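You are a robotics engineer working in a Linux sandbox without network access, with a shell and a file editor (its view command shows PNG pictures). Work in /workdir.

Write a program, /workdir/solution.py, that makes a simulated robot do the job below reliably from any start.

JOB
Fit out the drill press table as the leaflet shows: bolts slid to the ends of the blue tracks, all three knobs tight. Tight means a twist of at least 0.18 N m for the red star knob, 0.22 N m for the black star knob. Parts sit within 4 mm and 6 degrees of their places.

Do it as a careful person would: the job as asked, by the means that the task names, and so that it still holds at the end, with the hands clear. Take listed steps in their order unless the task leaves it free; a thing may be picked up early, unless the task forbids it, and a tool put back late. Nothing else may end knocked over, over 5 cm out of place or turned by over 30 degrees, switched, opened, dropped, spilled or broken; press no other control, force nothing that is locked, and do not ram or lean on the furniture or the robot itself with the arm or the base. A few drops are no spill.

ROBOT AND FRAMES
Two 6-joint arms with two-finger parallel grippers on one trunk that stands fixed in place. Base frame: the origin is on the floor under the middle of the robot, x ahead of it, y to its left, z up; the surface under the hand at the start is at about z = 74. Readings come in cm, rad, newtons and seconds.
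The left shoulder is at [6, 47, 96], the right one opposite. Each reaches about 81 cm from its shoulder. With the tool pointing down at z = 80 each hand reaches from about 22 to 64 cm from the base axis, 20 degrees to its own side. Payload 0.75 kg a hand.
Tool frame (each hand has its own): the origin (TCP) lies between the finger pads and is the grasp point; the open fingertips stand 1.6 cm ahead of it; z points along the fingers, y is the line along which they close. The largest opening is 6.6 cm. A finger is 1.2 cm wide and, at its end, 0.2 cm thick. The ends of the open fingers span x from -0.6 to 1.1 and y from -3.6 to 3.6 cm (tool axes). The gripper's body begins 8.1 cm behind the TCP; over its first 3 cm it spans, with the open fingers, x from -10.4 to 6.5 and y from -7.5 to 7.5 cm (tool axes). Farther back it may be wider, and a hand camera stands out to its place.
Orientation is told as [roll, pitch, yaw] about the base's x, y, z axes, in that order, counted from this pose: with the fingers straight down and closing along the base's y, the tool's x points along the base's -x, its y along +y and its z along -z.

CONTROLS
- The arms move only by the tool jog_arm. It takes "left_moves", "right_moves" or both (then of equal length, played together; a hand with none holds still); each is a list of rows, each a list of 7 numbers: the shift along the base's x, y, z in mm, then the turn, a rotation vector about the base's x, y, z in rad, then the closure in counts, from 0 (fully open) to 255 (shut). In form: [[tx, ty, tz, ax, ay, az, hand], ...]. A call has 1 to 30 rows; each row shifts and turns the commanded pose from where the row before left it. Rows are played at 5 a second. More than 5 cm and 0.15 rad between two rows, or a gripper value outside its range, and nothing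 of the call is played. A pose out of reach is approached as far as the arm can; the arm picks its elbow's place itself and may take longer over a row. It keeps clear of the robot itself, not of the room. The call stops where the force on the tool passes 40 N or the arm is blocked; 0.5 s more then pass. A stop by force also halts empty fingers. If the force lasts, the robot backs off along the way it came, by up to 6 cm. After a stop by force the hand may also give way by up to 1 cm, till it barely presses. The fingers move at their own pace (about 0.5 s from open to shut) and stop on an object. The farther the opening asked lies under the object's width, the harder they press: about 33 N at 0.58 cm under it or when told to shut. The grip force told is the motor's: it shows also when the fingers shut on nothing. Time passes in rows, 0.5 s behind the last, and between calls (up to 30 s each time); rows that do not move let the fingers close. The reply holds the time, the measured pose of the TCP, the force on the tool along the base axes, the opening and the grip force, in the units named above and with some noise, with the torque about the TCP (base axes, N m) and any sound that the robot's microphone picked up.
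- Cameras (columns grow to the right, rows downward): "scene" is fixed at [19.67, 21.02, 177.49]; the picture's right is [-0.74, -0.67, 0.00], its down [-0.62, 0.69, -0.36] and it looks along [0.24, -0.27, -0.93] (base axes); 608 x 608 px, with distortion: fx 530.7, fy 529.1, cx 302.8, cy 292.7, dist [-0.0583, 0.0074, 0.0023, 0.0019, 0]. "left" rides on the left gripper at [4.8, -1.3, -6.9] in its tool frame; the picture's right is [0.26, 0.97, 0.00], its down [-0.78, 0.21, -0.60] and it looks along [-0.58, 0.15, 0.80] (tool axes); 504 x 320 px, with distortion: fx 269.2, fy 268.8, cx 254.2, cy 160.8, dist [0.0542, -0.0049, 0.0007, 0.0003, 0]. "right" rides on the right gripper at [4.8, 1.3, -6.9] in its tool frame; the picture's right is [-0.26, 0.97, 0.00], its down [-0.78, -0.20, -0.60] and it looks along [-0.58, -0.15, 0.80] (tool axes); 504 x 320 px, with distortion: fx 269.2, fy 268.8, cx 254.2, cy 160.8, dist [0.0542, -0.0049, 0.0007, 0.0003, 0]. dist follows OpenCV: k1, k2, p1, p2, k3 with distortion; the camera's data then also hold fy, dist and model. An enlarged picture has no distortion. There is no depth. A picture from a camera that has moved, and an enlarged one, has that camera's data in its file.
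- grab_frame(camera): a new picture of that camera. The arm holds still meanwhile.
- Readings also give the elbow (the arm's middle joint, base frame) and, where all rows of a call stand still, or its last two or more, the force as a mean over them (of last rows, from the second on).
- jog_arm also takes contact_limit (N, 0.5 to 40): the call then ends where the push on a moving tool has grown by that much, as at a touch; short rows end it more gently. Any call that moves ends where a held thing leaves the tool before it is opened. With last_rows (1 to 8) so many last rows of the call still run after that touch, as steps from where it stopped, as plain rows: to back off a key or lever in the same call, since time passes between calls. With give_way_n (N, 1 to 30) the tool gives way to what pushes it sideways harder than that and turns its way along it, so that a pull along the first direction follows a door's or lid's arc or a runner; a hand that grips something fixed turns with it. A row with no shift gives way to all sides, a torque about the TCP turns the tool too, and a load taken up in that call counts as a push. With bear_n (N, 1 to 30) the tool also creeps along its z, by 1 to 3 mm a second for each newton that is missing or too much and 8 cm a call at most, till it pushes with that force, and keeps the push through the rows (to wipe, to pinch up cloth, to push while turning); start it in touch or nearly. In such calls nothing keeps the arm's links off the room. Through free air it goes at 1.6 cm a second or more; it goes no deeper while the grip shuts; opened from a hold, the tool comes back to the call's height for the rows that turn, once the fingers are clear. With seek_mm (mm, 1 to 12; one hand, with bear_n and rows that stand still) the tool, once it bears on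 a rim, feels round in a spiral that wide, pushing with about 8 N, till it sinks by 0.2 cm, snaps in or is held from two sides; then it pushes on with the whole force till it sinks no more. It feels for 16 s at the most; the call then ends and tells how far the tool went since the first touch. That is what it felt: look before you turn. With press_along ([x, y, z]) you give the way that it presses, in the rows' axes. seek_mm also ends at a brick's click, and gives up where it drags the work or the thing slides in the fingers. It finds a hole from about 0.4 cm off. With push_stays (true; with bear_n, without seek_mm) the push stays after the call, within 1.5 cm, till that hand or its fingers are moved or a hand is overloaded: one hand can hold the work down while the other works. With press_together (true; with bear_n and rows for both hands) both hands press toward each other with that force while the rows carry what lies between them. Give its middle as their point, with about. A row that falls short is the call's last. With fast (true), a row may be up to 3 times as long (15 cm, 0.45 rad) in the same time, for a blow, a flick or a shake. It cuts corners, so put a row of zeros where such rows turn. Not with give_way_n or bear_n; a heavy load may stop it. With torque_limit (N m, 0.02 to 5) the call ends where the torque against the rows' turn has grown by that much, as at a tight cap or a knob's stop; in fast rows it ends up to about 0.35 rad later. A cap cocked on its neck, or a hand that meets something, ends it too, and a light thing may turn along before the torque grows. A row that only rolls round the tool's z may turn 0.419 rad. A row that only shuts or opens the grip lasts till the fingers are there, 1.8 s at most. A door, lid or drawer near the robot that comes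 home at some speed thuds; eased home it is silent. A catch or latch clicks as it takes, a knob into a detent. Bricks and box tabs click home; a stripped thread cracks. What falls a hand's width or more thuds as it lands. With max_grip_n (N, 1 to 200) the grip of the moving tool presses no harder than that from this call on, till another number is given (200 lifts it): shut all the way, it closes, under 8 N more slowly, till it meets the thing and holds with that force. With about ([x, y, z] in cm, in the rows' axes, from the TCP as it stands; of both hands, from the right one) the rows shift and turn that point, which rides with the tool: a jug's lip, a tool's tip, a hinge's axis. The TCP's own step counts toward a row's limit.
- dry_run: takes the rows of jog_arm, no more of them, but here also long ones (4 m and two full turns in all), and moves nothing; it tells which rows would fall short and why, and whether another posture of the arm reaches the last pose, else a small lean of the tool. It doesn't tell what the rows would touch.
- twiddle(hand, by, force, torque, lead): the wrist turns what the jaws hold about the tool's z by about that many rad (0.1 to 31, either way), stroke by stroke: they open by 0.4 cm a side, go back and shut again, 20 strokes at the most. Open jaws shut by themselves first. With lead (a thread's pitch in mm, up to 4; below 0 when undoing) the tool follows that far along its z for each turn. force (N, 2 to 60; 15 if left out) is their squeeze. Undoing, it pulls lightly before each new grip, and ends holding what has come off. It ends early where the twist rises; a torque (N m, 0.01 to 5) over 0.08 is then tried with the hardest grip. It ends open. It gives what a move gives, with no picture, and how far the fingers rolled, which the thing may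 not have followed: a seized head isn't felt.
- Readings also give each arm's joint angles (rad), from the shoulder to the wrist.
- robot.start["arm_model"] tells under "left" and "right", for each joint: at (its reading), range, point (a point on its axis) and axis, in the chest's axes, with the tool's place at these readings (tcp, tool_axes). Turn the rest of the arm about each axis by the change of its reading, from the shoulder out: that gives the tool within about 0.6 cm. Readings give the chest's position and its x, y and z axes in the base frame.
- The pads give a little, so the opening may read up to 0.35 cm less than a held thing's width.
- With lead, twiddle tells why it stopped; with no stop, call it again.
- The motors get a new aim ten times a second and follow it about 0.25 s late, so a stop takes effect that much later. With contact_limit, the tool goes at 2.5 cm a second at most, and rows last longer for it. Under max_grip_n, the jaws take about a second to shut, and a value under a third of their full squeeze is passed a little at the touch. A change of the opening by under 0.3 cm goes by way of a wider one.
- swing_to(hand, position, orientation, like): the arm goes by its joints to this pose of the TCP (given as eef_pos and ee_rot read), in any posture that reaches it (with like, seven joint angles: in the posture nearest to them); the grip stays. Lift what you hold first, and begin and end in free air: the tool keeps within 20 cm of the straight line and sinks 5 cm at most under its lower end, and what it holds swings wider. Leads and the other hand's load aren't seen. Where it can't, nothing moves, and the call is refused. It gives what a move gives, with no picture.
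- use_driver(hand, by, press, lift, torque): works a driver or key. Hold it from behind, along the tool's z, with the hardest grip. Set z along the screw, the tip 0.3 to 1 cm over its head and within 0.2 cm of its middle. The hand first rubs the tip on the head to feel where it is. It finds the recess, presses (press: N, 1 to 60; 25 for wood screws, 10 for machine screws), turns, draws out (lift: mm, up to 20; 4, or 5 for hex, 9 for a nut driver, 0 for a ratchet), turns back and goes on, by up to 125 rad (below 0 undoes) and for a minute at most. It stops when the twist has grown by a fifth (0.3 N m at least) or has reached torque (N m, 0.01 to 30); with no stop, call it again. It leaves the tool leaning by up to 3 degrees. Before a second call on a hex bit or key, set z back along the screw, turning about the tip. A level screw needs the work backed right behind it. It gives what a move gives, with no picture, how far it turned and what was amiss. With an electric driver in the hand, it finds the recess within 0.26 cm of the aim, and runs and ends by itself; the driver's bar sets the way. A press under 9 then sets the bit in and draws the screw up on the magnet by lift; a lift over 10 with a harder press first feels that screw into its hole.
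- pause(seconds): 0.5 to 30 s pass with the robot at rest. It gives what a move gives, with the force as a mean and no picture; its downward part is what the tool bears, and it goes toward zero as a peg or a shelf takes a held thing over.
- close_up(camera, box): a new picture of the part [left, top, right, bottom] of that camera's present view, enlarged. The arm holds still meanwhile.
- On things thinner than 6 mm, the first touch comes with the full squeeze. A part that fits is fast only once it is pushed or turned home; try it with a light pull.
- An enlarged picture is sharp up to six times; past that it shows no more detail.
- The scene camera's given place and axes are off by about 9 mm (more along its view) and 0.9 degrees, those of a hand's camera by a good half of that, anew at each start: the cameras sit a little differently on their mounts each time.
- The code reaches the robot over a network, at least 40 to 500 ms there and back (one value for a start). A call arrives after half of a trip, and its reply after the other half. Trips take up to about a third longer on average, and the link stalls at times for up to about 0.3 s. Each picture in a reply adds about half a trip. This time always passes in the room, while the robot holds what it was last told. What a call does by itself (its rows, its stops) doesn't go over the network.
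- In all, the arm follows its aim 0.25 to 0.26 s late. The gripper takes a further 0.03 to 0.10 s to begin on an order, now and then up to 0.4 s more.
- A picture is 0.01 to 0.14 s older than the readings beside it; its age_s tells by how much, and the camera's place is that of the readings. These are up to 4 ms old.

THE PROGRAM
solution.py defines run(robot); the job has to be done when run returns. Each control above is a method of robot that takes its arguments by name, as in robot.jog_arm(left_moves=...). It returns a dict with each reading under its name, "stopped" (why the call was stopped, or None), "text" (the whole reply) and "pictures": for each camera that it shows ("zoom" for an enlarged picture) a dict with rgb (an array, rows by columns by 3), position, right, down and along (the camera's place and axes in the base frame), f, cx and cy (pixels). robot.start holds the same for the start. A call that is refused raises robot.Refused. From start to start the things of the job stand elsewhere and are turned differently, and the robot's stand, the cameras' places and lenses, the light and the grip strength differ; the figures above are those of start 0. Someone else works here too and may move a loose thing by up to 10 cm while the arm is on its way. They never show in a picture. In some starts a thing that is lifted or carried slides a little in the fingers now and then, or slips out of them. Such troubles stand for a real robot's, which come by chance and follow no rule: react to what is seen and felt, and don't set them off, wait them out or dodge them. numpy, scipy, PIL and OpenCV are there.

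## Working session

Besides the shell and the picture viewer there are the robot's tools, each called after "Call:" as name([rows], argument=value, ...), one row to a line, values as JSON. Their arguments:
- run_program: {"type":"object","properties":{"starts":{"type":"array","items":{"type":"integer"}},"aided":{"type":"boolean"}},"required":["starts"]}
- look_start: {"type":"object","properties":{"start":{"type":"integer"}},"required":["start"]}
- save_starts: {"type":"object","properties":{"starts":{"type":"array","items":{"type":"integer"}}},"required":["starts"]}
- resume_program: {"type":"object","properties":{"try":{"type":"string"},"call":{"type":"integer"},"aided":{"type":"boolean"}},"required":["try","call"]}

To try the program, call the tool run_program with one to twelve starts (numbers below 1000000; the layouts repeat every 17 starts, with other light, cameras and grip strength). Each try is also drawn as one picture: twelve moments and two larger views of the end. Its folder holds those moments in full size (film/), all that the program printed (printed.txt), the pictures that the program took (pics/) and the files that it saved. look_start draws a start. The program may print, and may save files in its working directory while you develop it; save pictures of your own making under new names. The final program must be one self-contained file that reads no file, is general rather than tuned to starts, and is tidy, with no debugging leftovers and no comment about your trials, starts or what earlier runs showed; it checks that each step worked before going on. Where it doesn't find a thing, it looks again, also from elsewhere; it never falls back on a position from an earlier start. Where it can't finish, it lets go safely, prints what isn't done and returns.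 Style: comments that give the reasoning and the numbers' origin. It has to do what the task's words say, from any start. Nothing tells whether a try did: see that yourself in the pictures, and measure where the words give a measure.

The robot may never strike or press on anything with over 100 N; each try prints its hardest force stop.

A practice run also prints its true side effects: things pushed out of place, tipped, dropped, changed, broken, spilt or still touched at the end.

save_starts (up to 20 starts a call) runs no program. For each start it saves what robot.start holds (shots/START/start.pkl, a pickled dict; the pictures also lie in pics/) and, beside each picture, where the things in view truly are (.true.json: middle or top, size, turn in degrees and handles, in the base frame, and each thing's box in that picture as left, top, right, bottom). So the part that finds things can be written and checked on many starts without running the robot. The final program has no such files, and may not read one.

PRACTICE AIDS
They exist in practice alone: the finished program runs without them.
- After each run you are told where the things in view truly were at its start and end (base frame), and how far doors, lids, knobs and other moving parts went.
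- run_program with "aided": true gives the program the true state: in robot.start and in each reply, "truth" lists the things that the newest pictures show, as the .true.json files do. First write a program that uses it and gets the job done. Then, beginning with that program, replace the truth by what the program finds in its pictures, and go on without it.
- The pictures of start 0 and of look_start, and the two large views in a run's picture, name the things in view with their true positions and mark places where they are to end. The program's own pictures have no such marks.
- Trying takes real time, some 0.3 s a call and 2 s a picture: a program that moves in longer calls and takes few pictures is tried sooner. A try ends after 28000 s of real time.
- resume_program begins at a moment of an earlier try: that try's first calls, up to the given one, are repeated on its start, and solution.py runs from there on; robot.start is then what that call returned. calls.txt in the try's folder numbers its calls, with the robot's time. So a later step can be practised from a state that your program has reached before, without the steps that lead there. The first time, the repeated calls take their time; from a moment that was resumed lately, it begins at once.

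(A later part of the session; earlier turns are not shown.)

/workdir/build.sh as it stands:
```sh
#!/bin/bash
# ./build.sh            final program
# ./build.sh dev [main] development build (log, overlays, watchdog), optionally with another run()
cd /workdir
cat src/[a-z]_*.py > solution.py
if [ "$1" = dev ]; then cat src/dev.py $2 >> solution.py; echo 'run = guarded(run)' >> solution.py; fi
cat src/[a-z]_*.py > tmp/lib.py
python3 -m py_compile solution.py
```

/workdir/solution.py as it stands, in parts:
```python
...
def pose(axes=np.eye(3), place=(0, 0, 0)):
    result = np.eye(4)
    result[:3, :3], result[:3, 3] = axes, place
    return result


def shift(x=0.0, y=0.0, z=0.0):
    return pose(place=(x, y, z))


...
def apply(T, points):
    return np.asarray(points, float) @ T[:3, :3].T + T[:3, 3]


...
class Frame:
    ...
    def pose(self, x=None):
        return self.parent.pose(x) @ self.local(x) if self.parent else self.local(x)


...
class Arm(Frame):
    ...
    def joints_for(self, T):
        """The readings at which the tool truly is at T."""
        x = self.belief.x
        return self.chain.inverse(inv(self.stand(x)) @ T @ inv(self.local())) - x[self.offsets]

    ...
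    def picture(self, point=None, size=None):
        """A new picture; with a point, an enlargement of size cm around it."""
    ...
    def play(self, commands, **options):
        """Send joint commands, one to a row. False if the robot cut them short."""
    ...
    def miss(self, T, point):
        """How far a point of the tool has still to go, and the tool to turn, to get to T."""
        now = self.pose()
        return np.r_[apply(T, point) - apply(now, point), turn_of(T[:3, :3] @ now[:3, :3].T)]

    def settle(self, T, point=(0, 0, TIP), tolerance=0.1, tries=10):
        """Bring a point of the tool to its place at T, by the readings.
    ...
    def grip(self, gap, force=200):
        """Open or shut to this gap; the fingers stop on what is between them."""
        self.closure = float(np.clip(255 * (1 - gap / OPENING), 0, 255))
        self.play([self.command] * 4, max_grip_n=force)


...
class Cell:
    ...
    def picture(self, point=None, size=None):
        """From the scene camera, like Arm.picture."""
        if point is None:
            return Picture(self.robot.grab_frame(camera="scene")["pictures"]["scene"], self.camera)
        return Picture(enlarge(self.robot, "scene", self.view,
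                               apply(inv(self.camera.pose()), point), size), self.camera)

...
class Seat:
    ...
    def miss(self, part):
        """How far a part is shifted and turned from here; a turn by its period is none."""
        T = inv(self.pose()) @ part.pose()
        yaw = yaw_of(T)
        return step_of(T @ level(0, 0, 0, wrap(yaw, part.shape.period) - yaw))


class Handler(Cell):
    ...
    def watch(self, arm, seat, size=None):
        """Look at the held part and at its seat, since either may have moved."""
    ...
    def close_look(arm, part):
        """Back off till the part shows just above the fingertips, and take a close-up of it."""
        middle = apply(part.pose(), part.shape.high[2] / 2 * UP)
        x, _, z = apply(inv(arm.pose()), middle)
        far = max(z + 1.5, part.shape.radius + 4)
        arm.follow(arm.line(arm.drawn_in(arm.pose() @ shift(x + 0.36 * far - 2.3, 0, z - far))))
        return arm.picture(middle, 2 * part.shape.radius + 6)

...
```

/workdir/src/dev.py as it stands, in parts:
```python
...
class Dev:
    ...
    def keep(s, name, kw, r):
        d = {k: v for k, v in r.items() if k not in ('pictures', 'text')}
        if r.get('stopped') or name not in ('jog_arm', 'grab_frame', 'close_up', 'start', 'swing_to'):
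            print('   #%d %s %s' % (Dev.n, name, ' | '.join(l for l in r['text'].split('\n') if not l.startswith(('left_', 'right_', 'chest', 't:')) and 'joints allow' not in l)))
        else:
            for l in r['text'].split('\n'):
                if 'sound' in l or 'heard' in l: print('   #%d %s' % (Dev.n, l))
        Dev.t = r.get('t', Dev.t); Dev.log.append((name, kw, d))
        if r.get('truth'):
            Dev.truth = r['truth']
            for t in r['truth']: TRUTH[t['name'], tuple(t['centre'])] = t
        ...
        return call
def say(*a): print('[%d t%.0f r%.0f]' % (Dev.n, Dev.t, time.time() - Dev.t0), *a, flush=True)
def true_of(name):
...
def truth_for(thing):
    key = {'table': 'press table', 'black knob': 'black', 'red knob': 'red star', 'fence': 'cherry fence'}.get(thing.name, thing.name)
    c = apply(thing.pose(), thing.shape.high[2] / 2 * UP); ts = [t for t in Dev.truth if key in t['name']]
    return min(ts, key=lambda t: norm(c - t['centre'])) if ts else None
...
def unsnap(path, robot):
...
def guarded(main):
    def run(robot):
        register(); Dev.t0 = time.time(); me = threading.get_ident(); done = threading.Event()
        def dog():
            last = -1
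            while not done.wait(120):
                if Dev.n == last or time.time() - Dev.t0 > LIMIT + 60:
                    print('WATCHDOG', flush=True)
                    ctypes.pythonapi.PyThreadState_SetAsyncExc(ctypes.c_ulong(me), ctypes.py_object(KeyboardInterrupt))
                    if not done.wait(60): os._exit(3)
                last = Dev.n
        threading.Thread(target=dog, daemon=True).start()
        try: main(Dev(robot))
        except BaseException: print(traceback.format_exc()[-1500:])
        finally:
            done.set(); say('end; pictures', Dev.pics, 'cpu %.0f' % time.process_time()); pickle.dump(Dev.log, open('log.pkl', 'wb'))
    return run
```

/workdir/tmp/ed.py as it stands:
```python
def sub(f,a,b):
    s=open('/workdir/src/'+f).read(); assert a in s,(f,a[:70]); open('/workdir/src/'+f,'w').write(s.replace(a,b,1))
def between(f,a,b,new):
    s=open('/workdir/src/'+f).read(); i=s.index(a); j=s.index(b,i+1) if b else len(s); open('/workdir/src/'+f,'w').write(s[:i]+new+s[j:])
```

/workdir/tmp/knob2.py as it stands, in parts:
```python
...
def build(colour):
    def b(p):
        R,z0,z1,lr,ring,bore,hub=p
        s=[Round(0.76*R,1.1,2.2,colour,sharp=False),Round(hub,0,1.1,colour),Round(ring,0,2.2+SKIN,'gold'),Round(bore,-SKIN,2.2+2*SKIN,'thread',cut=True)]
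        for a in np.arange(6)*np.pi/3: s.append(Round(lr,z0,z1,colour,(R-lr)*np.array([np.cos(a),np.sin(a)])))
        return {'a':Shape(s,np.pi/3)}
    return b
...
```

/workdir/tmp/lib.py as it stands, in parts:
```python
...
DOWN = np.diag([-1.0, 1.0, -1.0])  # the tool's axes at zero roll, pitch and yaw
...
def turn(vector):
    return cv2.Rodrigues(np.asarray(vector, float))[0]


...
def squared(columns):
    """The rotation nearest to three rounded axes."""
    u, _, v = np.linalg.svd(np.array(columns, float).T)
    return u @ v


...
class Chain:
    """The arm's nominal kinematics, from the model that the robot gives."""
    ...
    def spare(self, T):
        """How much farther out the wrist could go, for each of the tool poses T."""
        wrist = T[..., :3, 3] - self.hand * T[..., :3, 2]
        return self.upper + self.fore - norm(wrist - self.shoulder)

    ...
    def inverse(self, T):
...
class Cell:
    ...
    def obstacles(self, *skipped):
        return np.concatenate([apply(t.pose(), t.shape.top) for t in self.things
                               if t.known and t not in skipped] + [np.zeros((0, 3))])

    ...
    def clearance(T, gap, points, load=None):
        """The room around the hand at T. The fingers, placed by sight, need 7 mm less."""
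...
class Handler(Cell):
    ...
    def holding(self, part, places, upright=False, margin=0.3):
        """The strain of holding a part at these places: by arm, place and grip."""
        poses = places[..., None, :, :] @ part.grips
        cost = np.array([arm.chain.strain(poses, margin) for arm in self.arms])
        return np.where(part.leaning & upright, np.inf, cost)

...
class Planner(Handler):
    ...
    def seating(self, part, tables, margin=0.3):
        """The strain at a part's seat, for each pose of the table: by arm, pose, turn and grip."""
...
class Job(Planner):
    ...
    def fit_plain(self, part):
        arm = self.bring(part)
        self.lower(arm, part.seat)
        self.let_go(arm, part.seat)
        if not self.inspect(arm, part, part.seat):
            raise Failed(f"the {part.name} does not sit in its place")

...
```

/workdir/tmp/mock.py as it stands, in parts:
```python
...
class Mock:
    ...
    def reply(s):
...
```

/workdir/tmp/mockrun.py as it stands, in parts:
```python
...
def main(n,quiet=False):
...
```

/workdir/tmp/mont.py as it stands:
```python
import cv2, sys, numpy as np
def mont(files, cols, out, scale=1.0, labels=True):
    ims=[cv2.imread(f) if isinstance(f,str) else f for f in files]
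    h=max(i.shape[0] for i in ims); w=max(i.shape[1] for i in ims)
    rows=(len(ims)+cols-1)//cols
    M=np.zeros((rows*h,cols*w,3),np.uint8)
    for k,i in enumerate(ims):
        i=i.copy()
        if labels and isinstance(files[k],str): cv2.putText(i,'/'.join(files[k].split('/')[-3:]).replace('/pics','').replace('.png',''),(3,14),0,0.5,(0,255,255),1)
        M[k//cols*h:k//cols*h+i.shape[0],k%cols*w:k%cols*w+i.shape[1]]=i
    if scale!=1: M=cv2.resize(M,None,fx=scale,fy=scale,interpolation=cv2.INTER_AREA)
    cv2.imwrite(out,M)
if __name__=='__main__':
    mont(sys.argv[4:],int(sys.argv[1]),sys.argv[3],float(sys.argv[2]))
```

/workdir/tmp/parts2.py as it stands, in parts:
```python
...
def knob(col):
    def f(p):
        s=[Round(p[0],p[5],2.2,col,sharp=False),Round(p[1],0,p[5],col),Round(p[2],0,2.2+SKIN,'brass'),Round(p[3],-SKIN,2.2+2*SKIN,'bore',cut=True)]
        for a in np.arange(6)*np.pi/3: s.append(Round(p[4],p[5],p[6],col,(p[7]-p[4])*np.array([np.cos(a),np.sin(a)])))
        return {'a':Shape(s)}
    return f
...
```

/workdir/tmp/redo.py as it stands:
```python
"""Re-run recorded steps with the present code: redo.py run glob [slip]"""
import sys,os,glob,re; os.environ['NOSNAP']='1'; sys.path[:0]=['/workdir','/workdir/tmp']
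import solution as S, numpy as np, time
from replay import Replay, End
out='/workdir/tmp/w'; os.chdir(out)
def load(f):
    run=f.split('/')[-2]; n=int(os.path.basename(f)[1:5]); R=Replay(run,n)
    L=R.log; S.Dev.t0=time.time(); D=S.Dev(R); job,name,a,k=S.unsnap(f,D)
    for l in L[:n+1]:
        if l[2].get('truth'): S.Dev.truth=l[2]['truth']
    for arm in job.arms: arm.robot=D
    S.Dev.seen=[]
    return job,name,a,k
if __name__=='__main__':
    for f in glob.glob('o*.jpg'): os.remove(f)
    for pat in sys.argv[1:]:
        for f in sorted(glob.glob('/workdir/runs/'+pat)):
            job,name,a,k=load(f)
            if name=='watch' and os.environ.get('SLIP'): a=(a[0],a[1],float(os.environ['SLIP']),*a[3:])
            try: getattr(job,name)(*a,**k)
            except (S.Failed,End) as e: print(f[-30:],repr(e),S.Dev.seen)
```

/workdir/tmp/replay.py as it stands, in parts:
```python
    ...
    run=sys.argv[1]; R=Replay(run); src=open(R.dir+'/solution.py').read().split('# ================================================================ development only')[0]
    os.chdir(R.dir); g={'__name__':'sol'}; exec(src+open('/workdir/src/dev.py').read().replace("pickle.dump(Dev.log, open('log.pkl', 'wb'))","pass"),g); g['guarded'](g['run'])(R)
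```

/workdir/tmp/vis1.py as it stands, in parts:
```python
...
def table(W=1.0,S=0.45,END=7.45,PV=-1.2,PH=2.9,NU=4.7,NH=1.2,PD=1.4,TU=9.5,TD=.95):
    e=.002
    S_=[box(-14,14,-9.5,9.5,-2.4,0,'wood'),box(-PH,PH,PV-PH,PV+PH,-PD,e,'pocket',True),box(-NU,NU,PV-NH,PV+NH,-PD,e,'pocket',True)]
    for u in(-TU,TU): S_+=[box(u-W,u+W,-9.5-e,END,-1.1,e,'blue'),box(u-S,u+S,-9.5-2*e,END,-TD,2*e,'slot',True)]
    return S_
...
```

View /workdir/runs/010_start1/film.png

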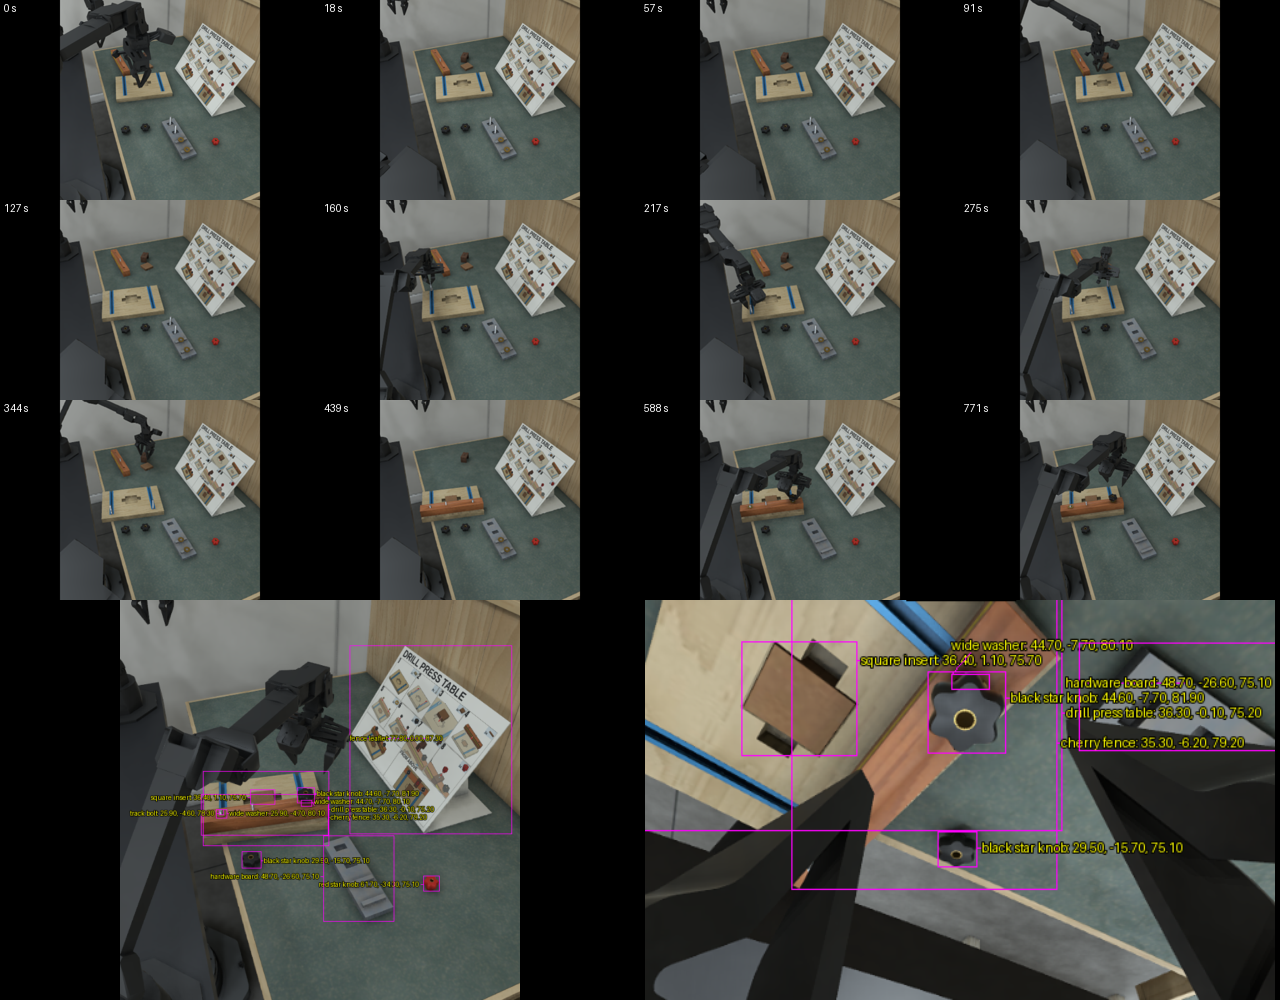

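```bash
cd /workdir
PYTHONPATH=tmp python3 - <<'E'
from ed import *
sub('dev.py',"def say(*a): print('[%d t%.0f r%.0f]' % (Dev.n, Dev.t, time.time() - Dev.t0), *a, flush=True)",
'''def note(*a):
    if os.environ.get('MOCK') or os.environ.get('NOSNAP'): print(*a, flush=True)
    else:
        with open('trace.txt', 'a') as f: print(*a, file=f)
def say(*a): note('[%d t%.0f]' % (Dev.n, Dev.t), *a)''')
sub('dev.py',"print('   #%d %s %s' % (Dev.n, name, ' | '","note('   #%d %s %s' % (Dev.n, name, ' | '")
sub('dev.py',"print('   #%d %s' % (Dev.n, l))","note('   #%d %s' % (Dev.n, l))")
sub('dev.py',"except BaseException: print(traceback.format_exc()[-1500:])","""except BaseException as e:
            m = '%r at %s' % (e, ' '.join('%s:%d' % (f.name, f.lineno) for f in traceback.extract_tb(e.__traceback__) if f.name != 'g')); print(m); say(m)""")
sub('dev.py',"say('end; pictures', Dev.pics, 'cpu %.0f' % time.process_time());","print('end; pictures', Dev.pics, 'cpu %.0f real %.0f' % (time.process_time(), time.time() - Dev.t0));")
s=open('/workdir/src/dev.py').read()
s+='''def resumed(robot):
    import base64, io
    job, name, a, k = unsnap(io.BytesIO(base64.b64decode(SNAP)), robot)
    for arm in job.arms: arm.robot = robot; arm.reply = robot.start
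    return job, name, a, k
'''
open('/workdir/src/dev.py','w').write(s)
E
cat > resume.sh <<'E'
#!/bin/bash
# ./resume.sh runs/X/sNNNN_name.pkl main.py : dev build that starts from a snapshot
cd /workdir; (echo "SNAP = '$(base64 -w0 $1)'"; cat $2) > tmp/main.py; ./build.sh dev tmp/main.py
E
chmod +x resume.sh; ls runs/010_start1/s02[89]*; sed -n 293,297p runs/010_start1/calls.txt
cat > src/exp9.py <<'E'
def run(robot):
    job, name, a, k = resumed(robot)
    job.watch(*a, **k)
    arm = a[0]; knob = arm.held; S = arm.side
    def show(tag):
        r = arm.reply; z = arm.pose()[:3, 2]; t = truth_for(knob) or {}; tb = truth_for(job.table)
        say(tag, 'q6 %.3f lag %.0f Tz %.2f F %s gap %.2f gf %.0f miss %s' % (arm.q[5], 1e3 * (arm.command[5] - arm.q[5]), np.dot(r[S + '_torque'], z), np.round(r[S + '_force']), arm.gap, r[S + '_gripper_force'], arm.miss(T(), knob.pad)[:3]), t.get('centre'), t.get('yaw'), t.get('tilt'), tb['centre'][:2], tb['yaw'], r['stopped'] and r['stopped'][:30])
    centre = knob.seat.pose(z=0.55 + knob.middle[2])[:3, 3].copy()
    def T():
        X = arm.pose(); X[:3, 3] += centre - apply(X, knob.pad); return X
    def roll(by, pace, sink=0.0, **o):
        n = int(abs(by) / pace) + 1
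        dq = arm.joints_for(shift(z=-sink) @ arm.pose()) - arm.q if sink else np.zeros(6)
        dq[5] = by
        return arm.play([arm.command + dq * s for s in np.arange(1, n + 1) / n], **o)
    arm.held = None
    arm.grip(0, 15); show('start')
    for stroke in range(14):
        q0 = arm.q[5]
        ok = roll(min(2.6 - arm.q[5], 4.3), 0.145, 0.08, torque_limit=0.1); centre[2] -= 0.125 * (arm.q[5] - q0) / 6.28
        show('fwd %d' % stroke)
        if not ok:
            for i in range(25):
                roll(0.02, 0.1); show(' tighten')
                if abs(np.dot(arm.reply[S + '_torque'], arm.pose()[:3, 2])) > 0.42: break
            break
        arm.grip(5.2); show('open')
        try: roll(-4.19, 0.4)
        except robot.Refused as e: say('refused', e); roll(-4.19, 0.145)
        show('back')
        arm.settle(T(), knob.pad, 0.12, 3); show('settled')
        arm.grip(0, 15); show('shut')
    arm.grip(6.0); show('open')
    job.close_look(arm, knob); arm.picture()
E
./resume.sh runs/010_start1/s0295_watch.pkl src/exp9.py; ls -la solution.py
```

```text
runs/010_start1/s0281_fit_knob.pkl
runs/010_start1/s0281_grasp.pkl
runs/010_start1/s0289_watch.pkl
runs/010_start1/s0291_watch.pkl
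runs/010_start1/s0295_watch.pkl
293 552.0 s jog_arm
294 553.2 s jog_arm
295 554.4 s jog_arm
296 554.5 s close_up
297 587.6 s twiddle
-rw-r--r-- 1 agent agent 326799 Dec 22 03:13 solution.py
```

Call:
resume_program(try="010_start1", call=295, aided=true)

```text
start 1: the program ran to its end; ended at 832 s after 85 calls; force stops 0; side effects: none; picture: runs/011_start1/film.png
truly, at the start (base frame, cm): drill press table middle [45.1, 10.4, 75.2], turned 169.0 degrees; square insert middle [53.1, 28.5, 74.7], turned 107.0 degrees; cherry fence middle [38.7, 37.9, 76.8], turned -86.0 degrees; stop block middle [54.7, 37.3, 75.9], turned 148.0 degrees; track bolt middle [48.4, -19.2, 77.2], turned -88.0 degrees; wide washer middle [48.8, -29.2, 76.3], turned -88.0 degrees; track bolt middle [48.6, -24.2, 77.2], turned -88.0 degrees; wide washer middle [48.9, -34.2, 76.3], turned -88.0 degrees; red star knob middle [61.7, -34.3, 75.1], turned 94.0 degrees; black star knob middle [29.5, -15.7, 75.1], turned -152.0 degrees; black star knob middle [37.6, -17.5, 75.1], turned -134.0 degrees; hardware board middle [48.7, -26.7, 75.1], turned -88.0 degrees
truly, at the end (base frame, cm): drill press table middle [35.8, -0.9, 75.2], turned 167.0 degrees; square insert middle [36.5, 0.5, 77.1], turned -11.0 degrees; cherry fence middle [34.3, -6.9, 79.2], turned 168.0 degrees; stop block middle [54.7, 37.3, 75.9], turned 148.0 degrees; track bolt middle [25.1, -4.9, 78.3], turned -12.0 degrees; wide washer middle [25.1, -4.8, 80.1], turned -63.0 degrees; track bolt middle [43.7, -9.0, 78.3], turned -12.0 degrees; wide washer middle [43.6, -9.0, 80.1], turned -34.0 degrees; red star knob middle [61.7, -34.3, 75.1], turned 94.0 degrees; black star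 knob middle [29.5, -15.7, 75.1], turned -152.0 degrees; black star knob middle [42.0, -25.9, 75.1], turned -141.0 degrees; hardware board middle [48.6, -26.7, 75.1], turned -88.0 degrees; fence leaflet middle [77.8, 0.0, 87.3], turned -90.0 degrees
end; pictures 68 cpu 8 real 254
```

```bash
cd /workdir; cut -c1-200 runs/011*/trace.txt | sed 's/  */ /g'
```

```text
[296 t553] watch miss [0.41 1.37 0.56] [ 1. -1. 2.] hand [-0.23 -0.01 -0.2 ] F [0. 1. 6.] true-bel [0.06 0.02 0.08] y0 tilt 1 <black 0.15 0.82, table 0.29 0.81, bolt -1.00>
[297 t559] start q6 -0.051 lag 7 Tz -0.01 F [-3. -2. 4.] gap 3.57 gf 17 miss [-0.52 -0.99 0.17] [44.7, -7.5, 82.1] -133.0 1 [36.0, -0.7] 168.0 None
[298 t567] fwd 0 q6 2.599 lag 8 Tz -0.03 F [-4. -5. 5.] gap 3.57 gf 17 miss [-0.64 -0.88 0.09] [44.6, -8.1, 82.0] 75.0 3 [36.0, -0.7] 168.0 None
[299 t569] open q6 2.598 lag 9 Tz -0.03 F [ 1. 1. -0.] gap 5.17 gf 0 miss [-0.63 -0.89 0.08] [29.5, -15.7, 75.1] -152.0 0 [36.0, -0.7] 168.0 None
[300 t572] back q6 -1.579 lag -4 Tz 0.08 F [3. 2. 2.] gap 5.17 gf 0 miss [-0.52 -0.81 0.53] [29.5, -15.7, 75.1] -152.0 0 [36.0, -0.7] 168.0 None
[303 t576] settled q6 -1.587 lag 8 Tz -0.03 F [ 8. 7. -6.] gap 5.17 gf 0 miss [-0.12 0.01 -0.06] [29.5, -15.7, 75.1] -152.0 0 [36.0, -0.7] 168.0 None
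[304 t580] shut q6 -1.587 lag 8 Tz 0.02 F [ 3. 4. -5.] gap 0.00 gf 0 miss [-0.16 -0.05 -0.15] [29.5, -15.7, 75.1] -152.0 0 [36.0, -0.7] 168.0 None
[305 t586] fwd 1 q6 2.594 lag 13 Tz -0.05 F [-5. -4. -7.] gap 0.00 gf 0 miss [ 0.03 0.1 -0.29] [29.5, -15.7, 75.1] -152.0 0 [36.0, -0.7] 168.0 None
[306 t588] open q6 2.601 lag 6 Tz -0.01 F [-4. -4. -6.] gap 5.20 gf 0 miss [ 0.02 0.04 -0.35] [29.5, -15.7, 75.1] -152.0 0 [36.0, -0.7] 168.0 None
[307 t591] back q6 -1.576 lag -6 Tz 0.01 F [18. 17. -3.] gap 5.20 gf 0 miss [-0.03 -0.06 -0.39] [29.5, -15.7, 75.1] -152.0 0 [36.0, -0.7] 168.0 None
[308 t592] settled q6 -1.587 lag 5 Tz -0.07 F [4. 5. 5.] gap 5.20 gf 0 miss [ 0.05 0.02 -0.03] [29.5, -15.7, 75.1] -152.0 0 [36.0, -0.7] 168.0 None
[309 t596] shut q6 -1.585 lag 3 Tz -0.02 F [-7. -6. 2.] gap 0.01 gf 26 miss [0.18 0.14 0.33] [29.5, -15.7, 75.1] -152.0 0 [36.0, -0.7] 168.0 None
[310 t602] fwd 2 q6 2.585 lag 18 Tz -0.06 F [1. 2. 3.] gap 0.01 gf 26 miss [0.15 0.15 0.29] [29.5, -15.7, 75.1] -152.0 0 [36.0, -0.7] 168.0 None
[311 t604] open q6 2.587 lag 15 Tz -0.04 F [3. 4. 1.] gap 5.21 gf 0 miss [0.18 0.13 0.28] [29.5, -15.7, 75.1] -152.0 0 [36.0, -0.7] 168.0 None
[312 t607] back q6 -1.580 lag -7 Tz 0.09 F [-6. -7. 2.] gap 5.21 gf 0 miss [0.11 0.12 0.21] [29.5, -15.7, 75.1] -152.0 0 [36.0, -0.7] 168.0 None
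[314 t609] settled q6 -1.584 lag 9 Tz -0.00 F [-5. -3. 3.] gap 5.21 gf 0 miss [ 0.01 -0.01 0.04] [29.5, -15.7, 75.1] -152.0 0 [36.0, -0.7] 168.0 None
[315 t613] shut q6 -1.581 lag 6 Tz -0.03 F [-10. -9. 0.] gap 0.00 gf 26 miss [0.09 0.18 0.29] [29.5, -15.7, 75.1] -152.0 0 [35.8, -0.9] 167.0 None
[316 t619] fwd 3 q6 2.593 lag 13 Tz -0.03 F [-10. -9. 3.] gap 0.00 gf 26 miss [ 0.24 -0.01 0.24] [29.5, -15.7, 75.1] -152.0 0 [35.8, -0.9] 167.0 None
[317 t622] open q6 2.596 lag 11 Tz 0.04 F [10. 9. 2.] gap 5.23 gf 0 miss [ 0.24 -0.06 0.22] [29.5, -15.7, 75.1] -152.0 0 [35.8, -0.9] 167.0 None
[318 t625] back q6 -1.583 lag -1 Tz -0.02 F [-8. -8. -0.] gap 5.23 gf 0 miss [0.25 0.1 0.36] [29.5, -15.7, 75.1] -152.0 0 [35.8, -0.9] 167.0 None
[320 t627] settled q6 -1.590 lag 12 Tz -0.02 F [-18. -18. -0.] gap 5.23 gf 0 miss [-0.05 0.09 -0.03] [29.5, -15.7, 75.1] -152.0 0 [35.8, -0.9] 167.0 None
[321 t631] shut q6 -1.590 lag 12 Tz -0.03 F [-6. -6. 2.] gap 0.08 gf 0 miss [-0.07 0.05 -0.03] [29.5, -15.7, 75.1] -152.0 0 [35.8, -0.9] 167.0 None
[322 t637] fwd 4 q6 2.592 lag 20 Tz -0.06 F [-3. -4. 2.] gap 0.08 gf 0 miss [-0.07 -0.07 -0.15] [29.5, -15.7, 75.1] -152.0 0 [35.8, -0.9] 167.0 None
[323 t639] open q6 2.594 lag 18 Tz 0.02 F [4. 3. 1.] gap 5.22 gf 0 miss [-0.06 -0.09 -0.14] [29.5, -15.7, 75.1] -152.0 0 [35.8, -0.9] 167.0 None
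[324 t642] back q6 -1.580 lag 1 Tz 0.02 F [-10. -10. 2.] gap 5.22 gf 0 miss [-0.02 -0.1 -0.07] [29.5, -15.7, 75.1] -152.0 0 [35.8, -0.9] 167.0 None
[324 t642] settled q6 -1.580 lag 1 Tz 0.02 F [-10. -10. 2.] gap 5.22 gf 0 miss [-0.02 -0.1 -0.07] [29.5, -15.7, 75.1] -152.0 0 [35.8, -0.9] 167.0 None
[325 t646] shut q6 -1.584 lag 6 Tz 0.04 F [4. 5. 4.] gap 0.00 gf 26 miss [-0.06 -0.13 -0. ] [29.5, -15.7, 75.1] -152.0 0 [35.8, -0.9] 167.0 None
[326 t653] fwd 5 q6 2.589 lag 17 Tz -0.03 F [-2. -3. 1.] gap 0.00 gf 26 miss [-0.07 -0.16 -0.05] [29.5, -15.7, 75.1] -152.0 0 [35.8, -0.9] 167.0 None
[327 t655] open q6 2.597 lag 8 Tz 0.01 F [1. 2. 1.] gap 5.20 gf 0 miss [-0.04 -0.13 -0.03] [29.5, -15.7, 75.1] -152.0 0 [35.8, -0.9] 167.0 None
[328 t658] back q6 -1.576 lag -8 Tz 0.03 F [-15. -15. -1.] gap 5.20 gf 0 miss [ 0.05 -0.06 0.12] [29.5, -15.7, 75.1] -152.0 0 [35.8, -0.9] 167.0 None
[328 t658] settled q6 -1.576 lag -8 Tz 0.03 F [-15. -15. -1.] gap 5.20 gf 0 miss [ 0.05 -0.06 0.12] [29.5, -15.7, 75.1] -152.0 0 [35.8, -0.9] 167.0 None
[329 t661] shut q6 -1.589 lag 5 Tz 0.01 F [-7. -7. 2.] gap 0.03 gf 0 miss [-0.01 -0.08 -0.03] [29.5, -15.7, 75.1] -152.0 0 [35.8, -0.9] 167.0 None
[330 t669] fwd 6 q6 2.592 lag 13 Tz -0.06 F [4. 4. 3.] gap 0.03 gf 0 miss [ 0.06 -0.18 -0.03] [29.5, -15.7, 75.1] -152.0 0 [35.8, -0.9] 167.0 None
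[331 t671] open q6 2.594 lag 11 Tz 0.02 F [9. 7. 1.] gap 5.20 gf 0 miss [ 0.05 -0.22 -0.03] [29.5, -15.7, 75.1] -152.0 0 [35.8, -0.9] 167.0 None
[332 t674] back q6 -1.578 lag -7 Tz 0.04 F [-12. -12. 0.] gap 5.20 gf 0 miss [ 0.04 -0.09 -0.02] [29.5, -15.7, 75.1] -152.0 0 [35.8, -0.9] 167.0 None
[332 t674] settled q6 -1.578 lag -7 Tz 0.04 F [-12. -12. 0.] gap 5.20 gf 0 miss [ 0.04 -0.09 -0.02] [29.5, -15.7, 75.1] -152.0 0 [35.8, -0.9] 167.0 None
[333 t677] shut q6 -1.590 lag 5 Tz 0.07 F [-13. -13. 0.] gap 0.00 gf 26 miss [ 0.04 -0.08 -0.06] [29.5, -15.7, 75.1] -152.0 0 [35.8, -0.9] 167.0 None
[334 t686] fwd 7 q6 2.590 lag 15 Tz -0.02 F [-5. -4. 1.] gap 0.00 gf 25 miss [ 0.08 -0.2 -0.11] [29.5, -15.7, 75.1] -152.0 0 [35.8, -0.9] 167.0 None
[335 t688] open q6 2.593 lag 12 Tz 0.00 F [4. 4. 1.] gap 5.20 gf 0 miss [ 0.12 -0.24 -0.13] [29.5, -15.7, 75.1] -152.0 0 [35.8, -0.9] 167.0 None
[336 t691] back q6 -1.583 lag -2 Tz 0.07 F [-7. -7. -1.] gap 5.20 gf 0 miss [ 0.06 -0.03 -0.07] [29.5, -15.7, 75.1] -152.0 0 [35.8, -0.9] 167.0 None
[336 t691] settled q6 -1.583 lag -2 Tz 0.07 F [-7. -7. -1.] gap 5.20 gf 0 miss [ 0.06 -0.03 -0.07] [29.5, -15.7, 75.1] -152.0 0 [35.8, -0.9] 167.0 None
[337 t695] shut q6 -1.592 lag 7 Tz 0.01 F [-10. -10. -1.] gap 0.00 gf 26 miss [ 0.09 -0.07 -0.14] [29.5, -15.7, 75.1] -152.0 0 [35.8, -0.9] 167.0 None
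[338 t702] fwd 8 q6 2.590 lag 17 Tz -0.09 F [7. 7. 2.] gap 0.00 gf 26 miss [ 0.04 -0.13 -0.17] [29.5, -15.7, 75.1] -152.0 0 [35.8, -0.9] 167.0 None
[339 t704] open q6 2.590 lag 17 Tz 0.00 F [3. 4. 1.] gap 5.23 gf 0 miss [ 0.06 -0.16 -0.2 ] [29.5, -15.7, 75.1] -152.0 0 [35.8, -0.9] 167.0 None
[340 t707] back q6 -1.576 lag -6 Tz 0.05 F [5. 4. 3.] gap 5.23 gf 0 miss [ 0.04 -0.05 -0.18] [29.5, -15.7, 75.1] -152.0 0 [35.8, -0.9] 167.0 None
[343 t710] settled q6 -1.579 lag 8 Tz -0.03 F [-7. -8. 2.] gap 5.23 gf 0 miss [ 0.05 0.09 -0.15] [29.5, -15.7, 75.1] -152.0 0 [35.8, -0.9] 167.0 None
[344 t714] shut q6 -1.579 lag 8 Tz -0.02 F [7. 6. 4.] gap 0.63 gf 18 miss [-0.02 0.18 0.1 ] [29.5, -15.7, 75.1] -152.0 0 [35.8, -0.9] 167.0 None
[345 t724] fwd 9 q6 2.595 lag 13 Tz -0.06 F [-8. -7. 1.] gap 0.63 gf 19 miss [-0.01 0.16 0.05] [29.5, -15.7, 75.1] -152.0 0 [35.8, -0.9] 167.0 None
[346 t726] open q6 2.602 lag 6 Tz -0.03 F [0. 0. 2.] gap 5.19 gf 0 miss [-0.01 0.17 0.07] [29.5, -15.7, 75.1] -152.0 0 [35.8, -0.9] 167.0 None
[347 t729] back q6 -1.576 lag -6 Tz -0.01 F [-0. -2. 2.] gap 5.19 gf 0 miss [0.01 0.21 0.14] [29.5, -15.7, 75.1] -152.0 0 [35.8, -0.9] 167.0 None
[350 t732] settled q6 -1.567 lag 2 Tz -0.03 F [-0. -0. 5.] gap 5.19 gf 0 miss [ 0.05 -0.01 -0.08] [29.5, -15.7, 75.1] -152.0 0 [35.8, -0.9] 167.0 None
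[351 t736] shut q6 -1.567 lag 3 Tz -0.03 F [-5. -5. 3.] gap 0.68 gf 15 miss [0.17 0.1 0.26] [29.5, -15.7, 75.1] -152.0 0 [35.8, -0.9] 167.0 None
[352 t747] fwd 10 q6 2.591 lag 12 Tz -0.12 F [5. 4. 3.] gap 0.68 gf 15 miss [0.08 0.05 0.33] [29.5, -15.7, 75.1] -152.0 0 [35.8, -0.9] 167.0 None
[353 t749] open q6 2.592 lag 11 Tz 0.02 F [5. 6. 0.] gap 5.22 gf 0 miss [0.13 0.03 0.33] [29.5, -15.7, 75.1] -152.0 0 [35.8, -0.9] 167.0 None
[354 t752] back q6 -1.574 lag -13 Tz 0.02 F [7. 6. 3.] gap 5.22 gf 0 miss [0.25 0.15 0.38] [29.5, -15.7, 75.1] -152.0 0 [35.8, -0.9] 167.0 None
[357 t756] settled q6 -1.576 lag 7 Tz -0.04 F [-18. -18. -0.] gap 5.22 gf 0 miss [-0.03 0.09 0.16] [29.5, -15.7, 75.1] -152.0 0 [35.8, -0.9] 167.0 None
[358 t759] shut q6 -1.575 lag 6 Tz -0.01 F [-5. -6. 4.] gap 0.65 gf 14 miss [0.04 0.01 0.22] [29.5, -15.7, 75.1] -152.0 0 [35.8, -0.9] 167.0 None
[359 t770] fwd 11 q6 2.599 lag 7 Tz -0.03 F [-1. -2. 1.] gap 0.65 gf 14 miss [-0.05 -0.08 0.22] [29.5, -15.7, 75.1] -152.0 0 [35.8, -0.9] 167.0 None
[360 t772] open q6 2.599 lag 7 Tz 0.01 F [5. 6. 2.] gap 5.19 gf 0 miss [-0.04 -0.07 0.23] [29.5, -15.7, 75.1] -152.0 0 [35.8, -0.9] 167.0 None
[361 t775] back q6 -1.569 lag -15 Tz 0.06 F [7. 5. 4.] gap 5.17 gf 0 miss [-0.21 0.28 0.33] [29.5, -15.7, 75.1] -152.0 0 [35.8, -0.9] 167.0 None
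[364 t779] settled q6 -1.559 lag 1 Tz 0.02 F [-18. -18. 0.] gap 5.16 gf 0 miss [ 0.08 0.03 -0. ] [29.5, -15.7, 75.1] -152.0 0 [35.8, -0.9] 167.0 None
[365 t782] shut q6 -1.559 lag 1 Tz -0.01 F [-5. -5. 3.] gap 0.63 gf 21 miss [0.07 0.01 0.01] [29.5, -15.7, 75.1] -152.0 0 [35.8, -0.9] 167.0 None
[366 t793] fwd 12 q6 2.590 lag 11 Tz -0.12 F [12. 9. 3.] gap 0.64 gf 22 miss [ 0.03 -0.14 0.04] [29.5, -15.7, 75.1] -152.0 0 [35.8, -0.9] 167.0 None
[367 t796] open q6 2.590 lag 11 Tz 0.01 F [4. 6. 1.] gap 5.23 gf 0 miss [ 0.05 -0.13 0.05] [29.5, -15.7, 75.1] -152.0 0 [35.8, -0.9] 167.0 None
[368 t799] back q6 -1.583 lag -6 Tz 0.01 F [6. 6. 4.] gap 5.23 gf 0 miss [-0.01 -0.08 -0.02] [29.5, -15.7, 75.1] -152.0 0 [35.8, -0.9] 167.0 None
[368 t799] settled q6 -1.583 lag -6 Tz 0.01 F [6. 6. 4.] gap 5.23 gf 0 miss [-0.01 -0.08 -0.02] [29.5, -15.7, 75.1] -152.0 0 [35.8, -0.9] 167.0 None
[369 t802] shut q6 -1.585 lag -4 Tz -0.01 F [5. 5. 3.] gap 0.61 gf 29 miss [ 0. -0.05 0.1 ] [29.5, -15.7, 75.1] -152.0 0 [35.8, -0.9] 167.0 None
[370 t814] fwd 13 q6 2.589 lag 7 Tz -0.04 F [1. 2. 2.] gap 0.65 gf 18 miss [ 0.06 -0.23 0.07] [29.5, -15.7, 75.1] -152.0 0 [35.8, -0.9] 167.0 None
[371 t815] open q6 2.593 lag 3 Tz -0.05 F [8. 8. 3.] gap 5.15 gf 0 miss [ 0.15 -0.17 0.16] [29.5, -15.7, 75.1] -152.0 0 [35.8, -0.9] 167.0 None
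[372 t818] back q6 -1.580 lag -14 Tz 0.03 F [11. 10. 5.] gap 5.17 gf 0 miss [-0.06 0.17 0.16] [29.5, -15.7, 75.1] -152.0 0 [35.8, -0.9] 167.0 None
[375 t822] settled q6 -1.583 lag 5 Tz -0.08 F [-7. -6. 3.] gap 5.17 gf 0 miss [-0.01 0. -0.1 ] [29.5, -15.7, 75.1] -152.0 0 [35.8, -0.9] 167.0 None
[376 t828] shut q6 -1.577 lag -0 Tz -0.04 F [3. 3. 3.] gap 1.28 gf 13 miss [-0.05 0.14 0.11] [29.5, -15.7, 75.1] -152.0 0 [35.8, -0.9] 167.0 None
[377 t830] open q6 -1.577 lag -0 Tz 0.00 F [4. 6. 1.] gap 5.99 gf 0 miss [-0.05 0.13 0.11] [29.5, -15.7, 75.1] -152.0 0 [35.8, -0.9] 167.0 None
```

```bash
cd /workdir; ./build.sh dev; cat > tmp/moves.py <<'E'
"""Commanded and read joints of a run's calls: moves.py run from to"""
import sys,pickle,numpy as np; sys.path.insert(0,'/workdir/tmp')
from lib import *
np.set_printoptions(precision=2,suppress=True,linewidth=200)
def moves(run):
    L=pickle.load(open('/workdir/runs/%s/log.pkl'%run,'rb')); st=L[0][2]; ch=pose(squared(st['chest axes']),st['chest position'])
    C={k:Chain(st['arm_model'][k],ch) for k in ('left','right')}; T={}
    def read(r,k): return pose(Rotation.from_euler('xyz',r[k+'_ee_rot']).as_matrix()@DOWN,r[k+'_eef_pos'])
    for i,(n,kw,r) in enumerate(L):
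        if n=='swing_to': T[kw['hand']]=pose(Rotation.from_euler('xyz',kw['orientation']).as_matrix()@DOWN,kw['position'])
        if n=='jog_arm':
            for k in C:
                if k+'_moves' in kw:
                    for x in kw[k+'_moves']: T[k]=pose(turn(x[3:6])@T[k][:3,:3],T[k][:3,3]+np.array(x[:3])/10)
                    if r['stopped']: T[k]=read(r,k)
                    yield i,k,len(kw[k+'_moves']),C[k].inverse(T[k]),C[k].inverse(read(r,k)),read(r,k),r,C[k]
if __name__=='__main__':
    a,b=map(int,sys.argv[2:4]); last={}
    for i,k,n,c,q,T,r,C in moves(sys.argv[1]):
        if a<=i<=b: print(i,k[0],n,'dc',np.rint(1e3*(c-last[k][0])).astype(int),'dq',np.rint(1e3*(q-last[k][1])).astype(int),'lag',np.rint(1e3*(c-q)).astype(int),T[:3,3],'sp %.1f'%C.spare(T),np.round(r[k+'_force']))
        last[k]=c,q
E
python3 tmp/moves.py 010_start7 112 122; python3 tmp/moves.py 010_start7 177 193;  python3 tmp/moves.py 010_start7 97 101
```

```text
112 r 2 dc [-7 14  3 -8 -5  8] dq [-4 14  3 -7 -3  1] lag [ -2  24   6 -16 -13  11] [ 55.82 -25.42  83.15] sp 6.8 [-8. -3.  3.]
113 r 2 dc [ 7  5  1 -4 -4  6] dq [ 2  5  0 -5 -1  6] lag [  3  24   7 -15 -16  11] [ 55.78 -25.43  82.89] sp 6.8 [-1. -1.  4.]
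114 r 5 dc [  0  41  17  -1 -58   2] dq [  1  38  21  -2 -64   5] lag [  3  26   3 -15  -9   8] [ 55.84 -25.35  80.27] sp 7.1 [6. 3. 5.]
115 r 2 dc [ 0 -1  0  0  0  0] dq [ 0  2  1  0 -1  0] lag [  3  23   2 -15  -9   8] [ 55.79 -25.37  80.15] sp 7.1 [-2. -2.  5.]
116 r 2 dc [0 0 0 0 0 0] dq [ 1  1 -1 -1  2  1] lag [  2  22   3 -14 -11   7] [ 55.77 -25.36  80.13] sp 7.1 [-8. -5.  3.]
117 r 2 dc [-6  1  0  0  0  0] dq [ 0  0  2  0 -2  0] lag [ -3  24   1 -14  -9   7] [ 55.74 -25.37  80.09] sp 7.1 [7. 5. 5.]
118 r 2 dc [-1 -1  0  0  0  0] dq [0 1 0 0 1 1] lag [ -3  22   1 -14 -10   6] [ 55.72 -25.39  80.06] sp 7.1 [7. 3. 4.]
119 r 3 dc [  0   1 -17   0   0   0] dq [-1  0  0 -4 -2 -1] lag [ -2  23 -16 -10  -8   7] [ 55.81 -25.5   80.06] sp 7.1 [-16.  -7.   3.]
120 r 2 dc [ 0 -1  0 15  0  0] dq [ 0  1 -7 13  2 -1] lag [ -2  21  -9  -8 -10   8] [ 55.85 -25.24  80.18] sp 7.0 [-22. -11.   1.]
121 r 2 dc [  0   2  16 -13  13   0] dq [ 0  0  6 -6  7  0] lag [ -2  23   1 -15  -4   8] [ 55.61 -25.48  80.  ] sp 7.1 [6. 3. 3.]
122 r 3 dc [  0   0 -19   0 -13   0] dq [ 0  0 -7 -1 -1  0] lag [ -2  23 -12 -14 -16   7] [ 55.84 -25.4   80.21] sp 7.0 [-20.  -9.   3.]
177 r 3 dc [-14  13 -26  -5  -4 -17] dq [-20  18 -12   4  -9 -28] lag [ -5  32   2  18 -30 -15] [24.78 -9.76 82.17] sp 19.4 [ -7. -14.   3.]
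178 r 2 dc [-1  0 17 13 -3 -9] dq [ 1  0  9 10 -9 -3] lag [ -7  32   9  22 -24 -20] [24.53 -9.86 81.94] sp 19.6 [3. 6. 4.]
179 r 2 dc [ -1   0 -13   7  -1  -7] dq [ 0  0 -5  0  2  0] lag [ -8  32   1  29 -27 -27] [24.59 -9.74 82.04] sp 19.5 [ -7. -14.   0.]
180 r 2 dc [-1  0 12  3  0 -4] dq [-3  0  2 12  0 -9] lag [ -6  32  11  20 -27 -21] [24.5  -9.76 82.01] sp 19.6 [2. 7. 5.]
181 r 2 dc [ 0  0  1  0  0 -1] dq [ 0  1  0  0  2 -1] lag [ -6  32  12  19 -29 -22] [24.49 -9.79 81.98] sp 19.6 [1. 5. 4.]
182 r 2 dc [ 1  0  1  0  0 -1] dq [ 0  0  4  0 -4  1] lag [ -6  32   8  20 -25 -23] [24.44 -9.86 81.89] sp 19.7 [2. 4. 4.]
183 r 2 dc [ -8   4 -19   1   3  -8] dq [ -6   2  -9   3   3 -17] lag [ -8  33  -2  18 -25 -15] [24.72 -9.71 82.01] sp 19.5 [ -8. -15.   1.]
184 r 3 dc [ -1   0   0 -22   0  19] dq [  0   0  -1 -22  -1  20] lag [ -9  33  -1  18 -23 -16] [25.05 -9.8  82.04] sp 19.5 [-3. -6.  5.]
185 r 3 dc [ -1   0   0  23   0 -17] dq [-1  1 -1 15  1 -9] lag [ -9  33   1  26 -24 -24] [24.9  -9.7  82.04] sp 19.4 [-2. -3.  4.]
186 r 3 dc [-10   5 -10   0  18 -11] dq [ -9   1   0   0   9 -11] lag [-11  37  -9  26 -15 -24] [ 25.16 -10.03  82.  ] sp 19.4 [ -7. -14.   2.]
187 r 3 dc [ -1   0  -4   0 -15  -1] dq [ -2   3 -12   5   3  -5] lag [-10  34  -1  21 -33 -19] [25.31 -9.71 82.16] sp 19.2 [ -8. -11.   4.]
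188 r 3 dc [ -2  12  14   0 -12  -1] dq [ -2  10   1  -1 -17  -1] lag [-10  36  13  22 -28 -19] [25.46 -9.6  81.74] sp 19.2 [1. 4. 9.]
189 r 3 dc [-1  0  3 -1  0  0] dq [-1  0  1  3 -1 -1] lag [ -9  36  15  18 -27 -17] [25.47 -9.62 81.73] sp 19.2 [3. 9. 9.]
190 r 3 dc [  9   0   2 -12   0  10] dq [  6   0   0 -12   0  12] lag [ -6  36  18  18 -27 -19] [25.42 -9.58 81.73] sp 19.2 [ 6. 12. 12.]
191 r 3 dc [-24   4 -28  11  21 -26] dq [-23   6 -13  12  21 -26] lag [ -8  34   2  17 -27 -19] [26.11 -9.96 81.75] sp 18.9 [ -9. -16.   4.]
192 r 3 dc [  7   0  16  -7 -12   6] dq [ 5  1 -1 -7 -3  2] lag [ -6  33  19  17 -37 -15] [26.06 -9.85 81.74] sp 18.9 [ 5. 10. 13.]
97 r 9 dc [ -67   60 -116   28   54  -84] dq [ -68   57 -111   30   48  -83] lag [ -2  -6 -17  -3   6  -3] [34.01  8.74 81.02] sp 4.9 [-14. -28.   1.]
98 r 3 dc [  6 -42   0   0   0   0] dq [ 0  1 -6  1  6 -8] lag [  4 -49 -12  -3   0   5] [34.01  8.77 81.13] sp 4.8 [  1.   0. -10.]
99 r 9 dc [ -69  122 -158   24   77  -76] dq [ -61   75 -144   20   65  -65] lag [ -4  -2 -26   0  11  -6] [37.93  8.51 81.04] sp 3.3 [-16. -28.   1.]
100 r 9 dc [ -52  120 -209   19  103  -59] dq [ -56  119 -234   19  114  -65] lag [0 0 0 0 0 0] [41.82  8.38 80.98] sp 1.4 [18. 29.  3.]
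101 r 4 dc [0 0 0 0 0 0] dq [ 0 -4  8 -2 -1  2] lag [ 0  4 -8  2  1 -2] [41.79  8.27 80.97] sp 1.4 [-12. -19.  -2.]
```

```bash
cd /workdir; cat > tmp/t.py <<'E'
import sys; sys.path.insert(0,'/workdir/tmp')
from redo import *
job,name,a,k=load(sorted(glob.glob('/workdir/runs/010_start9/s*fit_plain.pkl'))[-1])
part=a[0]; here=part.pose(); pts=job.obstacles()
print(here[:3,3],job.holding(part,here).round(1))
print(np.array([job.clearance(here@g,part.opening,pts) for g in part.grips]).round(2))
print(np.array([job.clearance(here@g,part.opening,job.obstacles(part)) for g in part.grips]).round(2))
print(job.seating(part,job.table.pose()[None]).min(2)[:,0].round(1))
T=part.seat.pose(z=1.9)
for t in part.turns: print(np.array([job.clearance(T@t@g,part.opening,job.obstacles(part)) for g in part.grips]).round(1))
E
python3 tmp/t.py;  python3 tmp/mont.py 4 0.95 tmp/a.png $(ls runs/010_start5/o*.jpg | tail -8) $(ls runs/010_start5/pics/0[12]*zoom.png | sed -n 4,7p); grep -a "survey" runs/010*/printed.txt | cut -c1-200
```

```text
[66.93 28.39 74.  ] [[inf inf inf inf inf inf inf inf inf inf inf inf inf inf inf inf inf inf inf inf 0.3 0.6 1.1 1.5]
 [inf inf inf inf inf inf inf inf inf inf inf inf inf inf inf inf inf inf inf inf inf inf inf inf]]
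[ 0.5   0.46  0.45  0.38 -0.63 -1.34  0.49  0.47  0.39  0.42  0.57  0.51  0.5   0.46  0.45  0.5   0.76  0.97  0.49  0.44  0.35  0.35  0.24 -0.26]
[ 0.5   0.46  0.45  0.38 -0.63 -1.34  0.49  0.47  0.39  0.42  0.57  0.51  0.5   0.46  0.45  0.5   0.76  0.97  0.49  0.44  0.35  0.35  0.24 -0.26]
[[inf inf 0.3 0.6 0.9 1.3 inf inf 0.3 0.6 0.9 1.3 inf inf 0.3 0.6 0.9 1.3 inf inf 0.3 0.6 0.9 1.3]
 [0.  0.1 0.4 0.8 1.1 1.4 0.  0.1 0.4 0.8 1.1 1.4 0.  0.1 0.4 0.8 1.1 1.4 0.  0.1 0.4 0.8 1.1 1.4]]
[1.9 1.7 1.6 1.6 1.6 1.2 2.  2.2 2.3 2.3 2.4 2.4 1.9 1.7 1.6 1.6 1.6 1.2 2.  1.7 1.9 2.  2.  2. ]
[2.  2.2 2.3 2.3 2.4 2.4 1.9 1.7 1.6 1.6 1.6 1.2 2.  1.7 1.9 2.  2.  2.  1.9 1.7 1.6 1.6 1.6 1.2]
[1.9 1.7 1.6 1.6 1.6 1.2 2.  1.7 1.9 2.  2.  2.  1.9 1.7 1.6 1.6 1.6 1.2 2.  2.2 2.3 2.3 2.4 2.4]
[2.  1.7 1.9 2.  2.  2.  1.9 1.7 1.6 1.6 1.6 1.2 2.  2.2 2.3 2.3 2.4 2.4 1.9 1.7 1.6 1.6 1.6 1.2]
runs/010_start1/printed.txt:[29 t71 r101] survey tab 0.3/0 har 0.3/0 fen 0.3/0 ins 0.4/-0 sto 0.4/-0 bla 0.3/-1 bla 0.2/-0 red 0.4/-0 leaf True off [  5   8  -6 -14  -8  -2] [  9  -4  -3 -32 -12  24] 
runs/010_start2/printed.txt:[55 t102 r178] survey tab 0.5/0 har 0.6/0 fen 0.5/0 ins 0.4/0 sto 0.3/0 bla 0.5/-0 bla 0.7/0 red 0.5/-1 leaf True off [ -1  -2 -11  21 -11 -20] [-12  -4  -2  26 -18 -20] <i
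runs/010_start5/printed.txt:[31 t76 r108] survey tab 0.3/-0 har 0.3/0 fen 0.2/-180 ins 0.2/-0 sto 0.2/-0 bla 0.4/-18 bla 0.5/-7 red 0.3/-0 leaf True off [  3  -1  -2   7 -18  12] [ -2   1  -2 -20  20 
runs/010_start7/printed.txt:[31 t72 r94] survey tab 0.6/-1 har 0.8/-1 fen 0.6/-1 ins 0.9/-0 sto 1.0/-1 bla 0.7/-1 bla 0.9/-0 red 0.6/-1 leaf True off [ 14   1  -2  -2 -44  52] [-36  -3   0  64  41 -25
runs/010_start9/printed.txt:[36 t152 r224] survey tab 0.4/0 har 0.4/-0 fen 0.4/0 ins 34.3/13 sto 0.4/0 bla 0.6/-1 bla 0.6/-0 red 0.6/-1 leaf True off [  1   0   1  -2 -35   4] [-14   5 -11  34   9 -25
```

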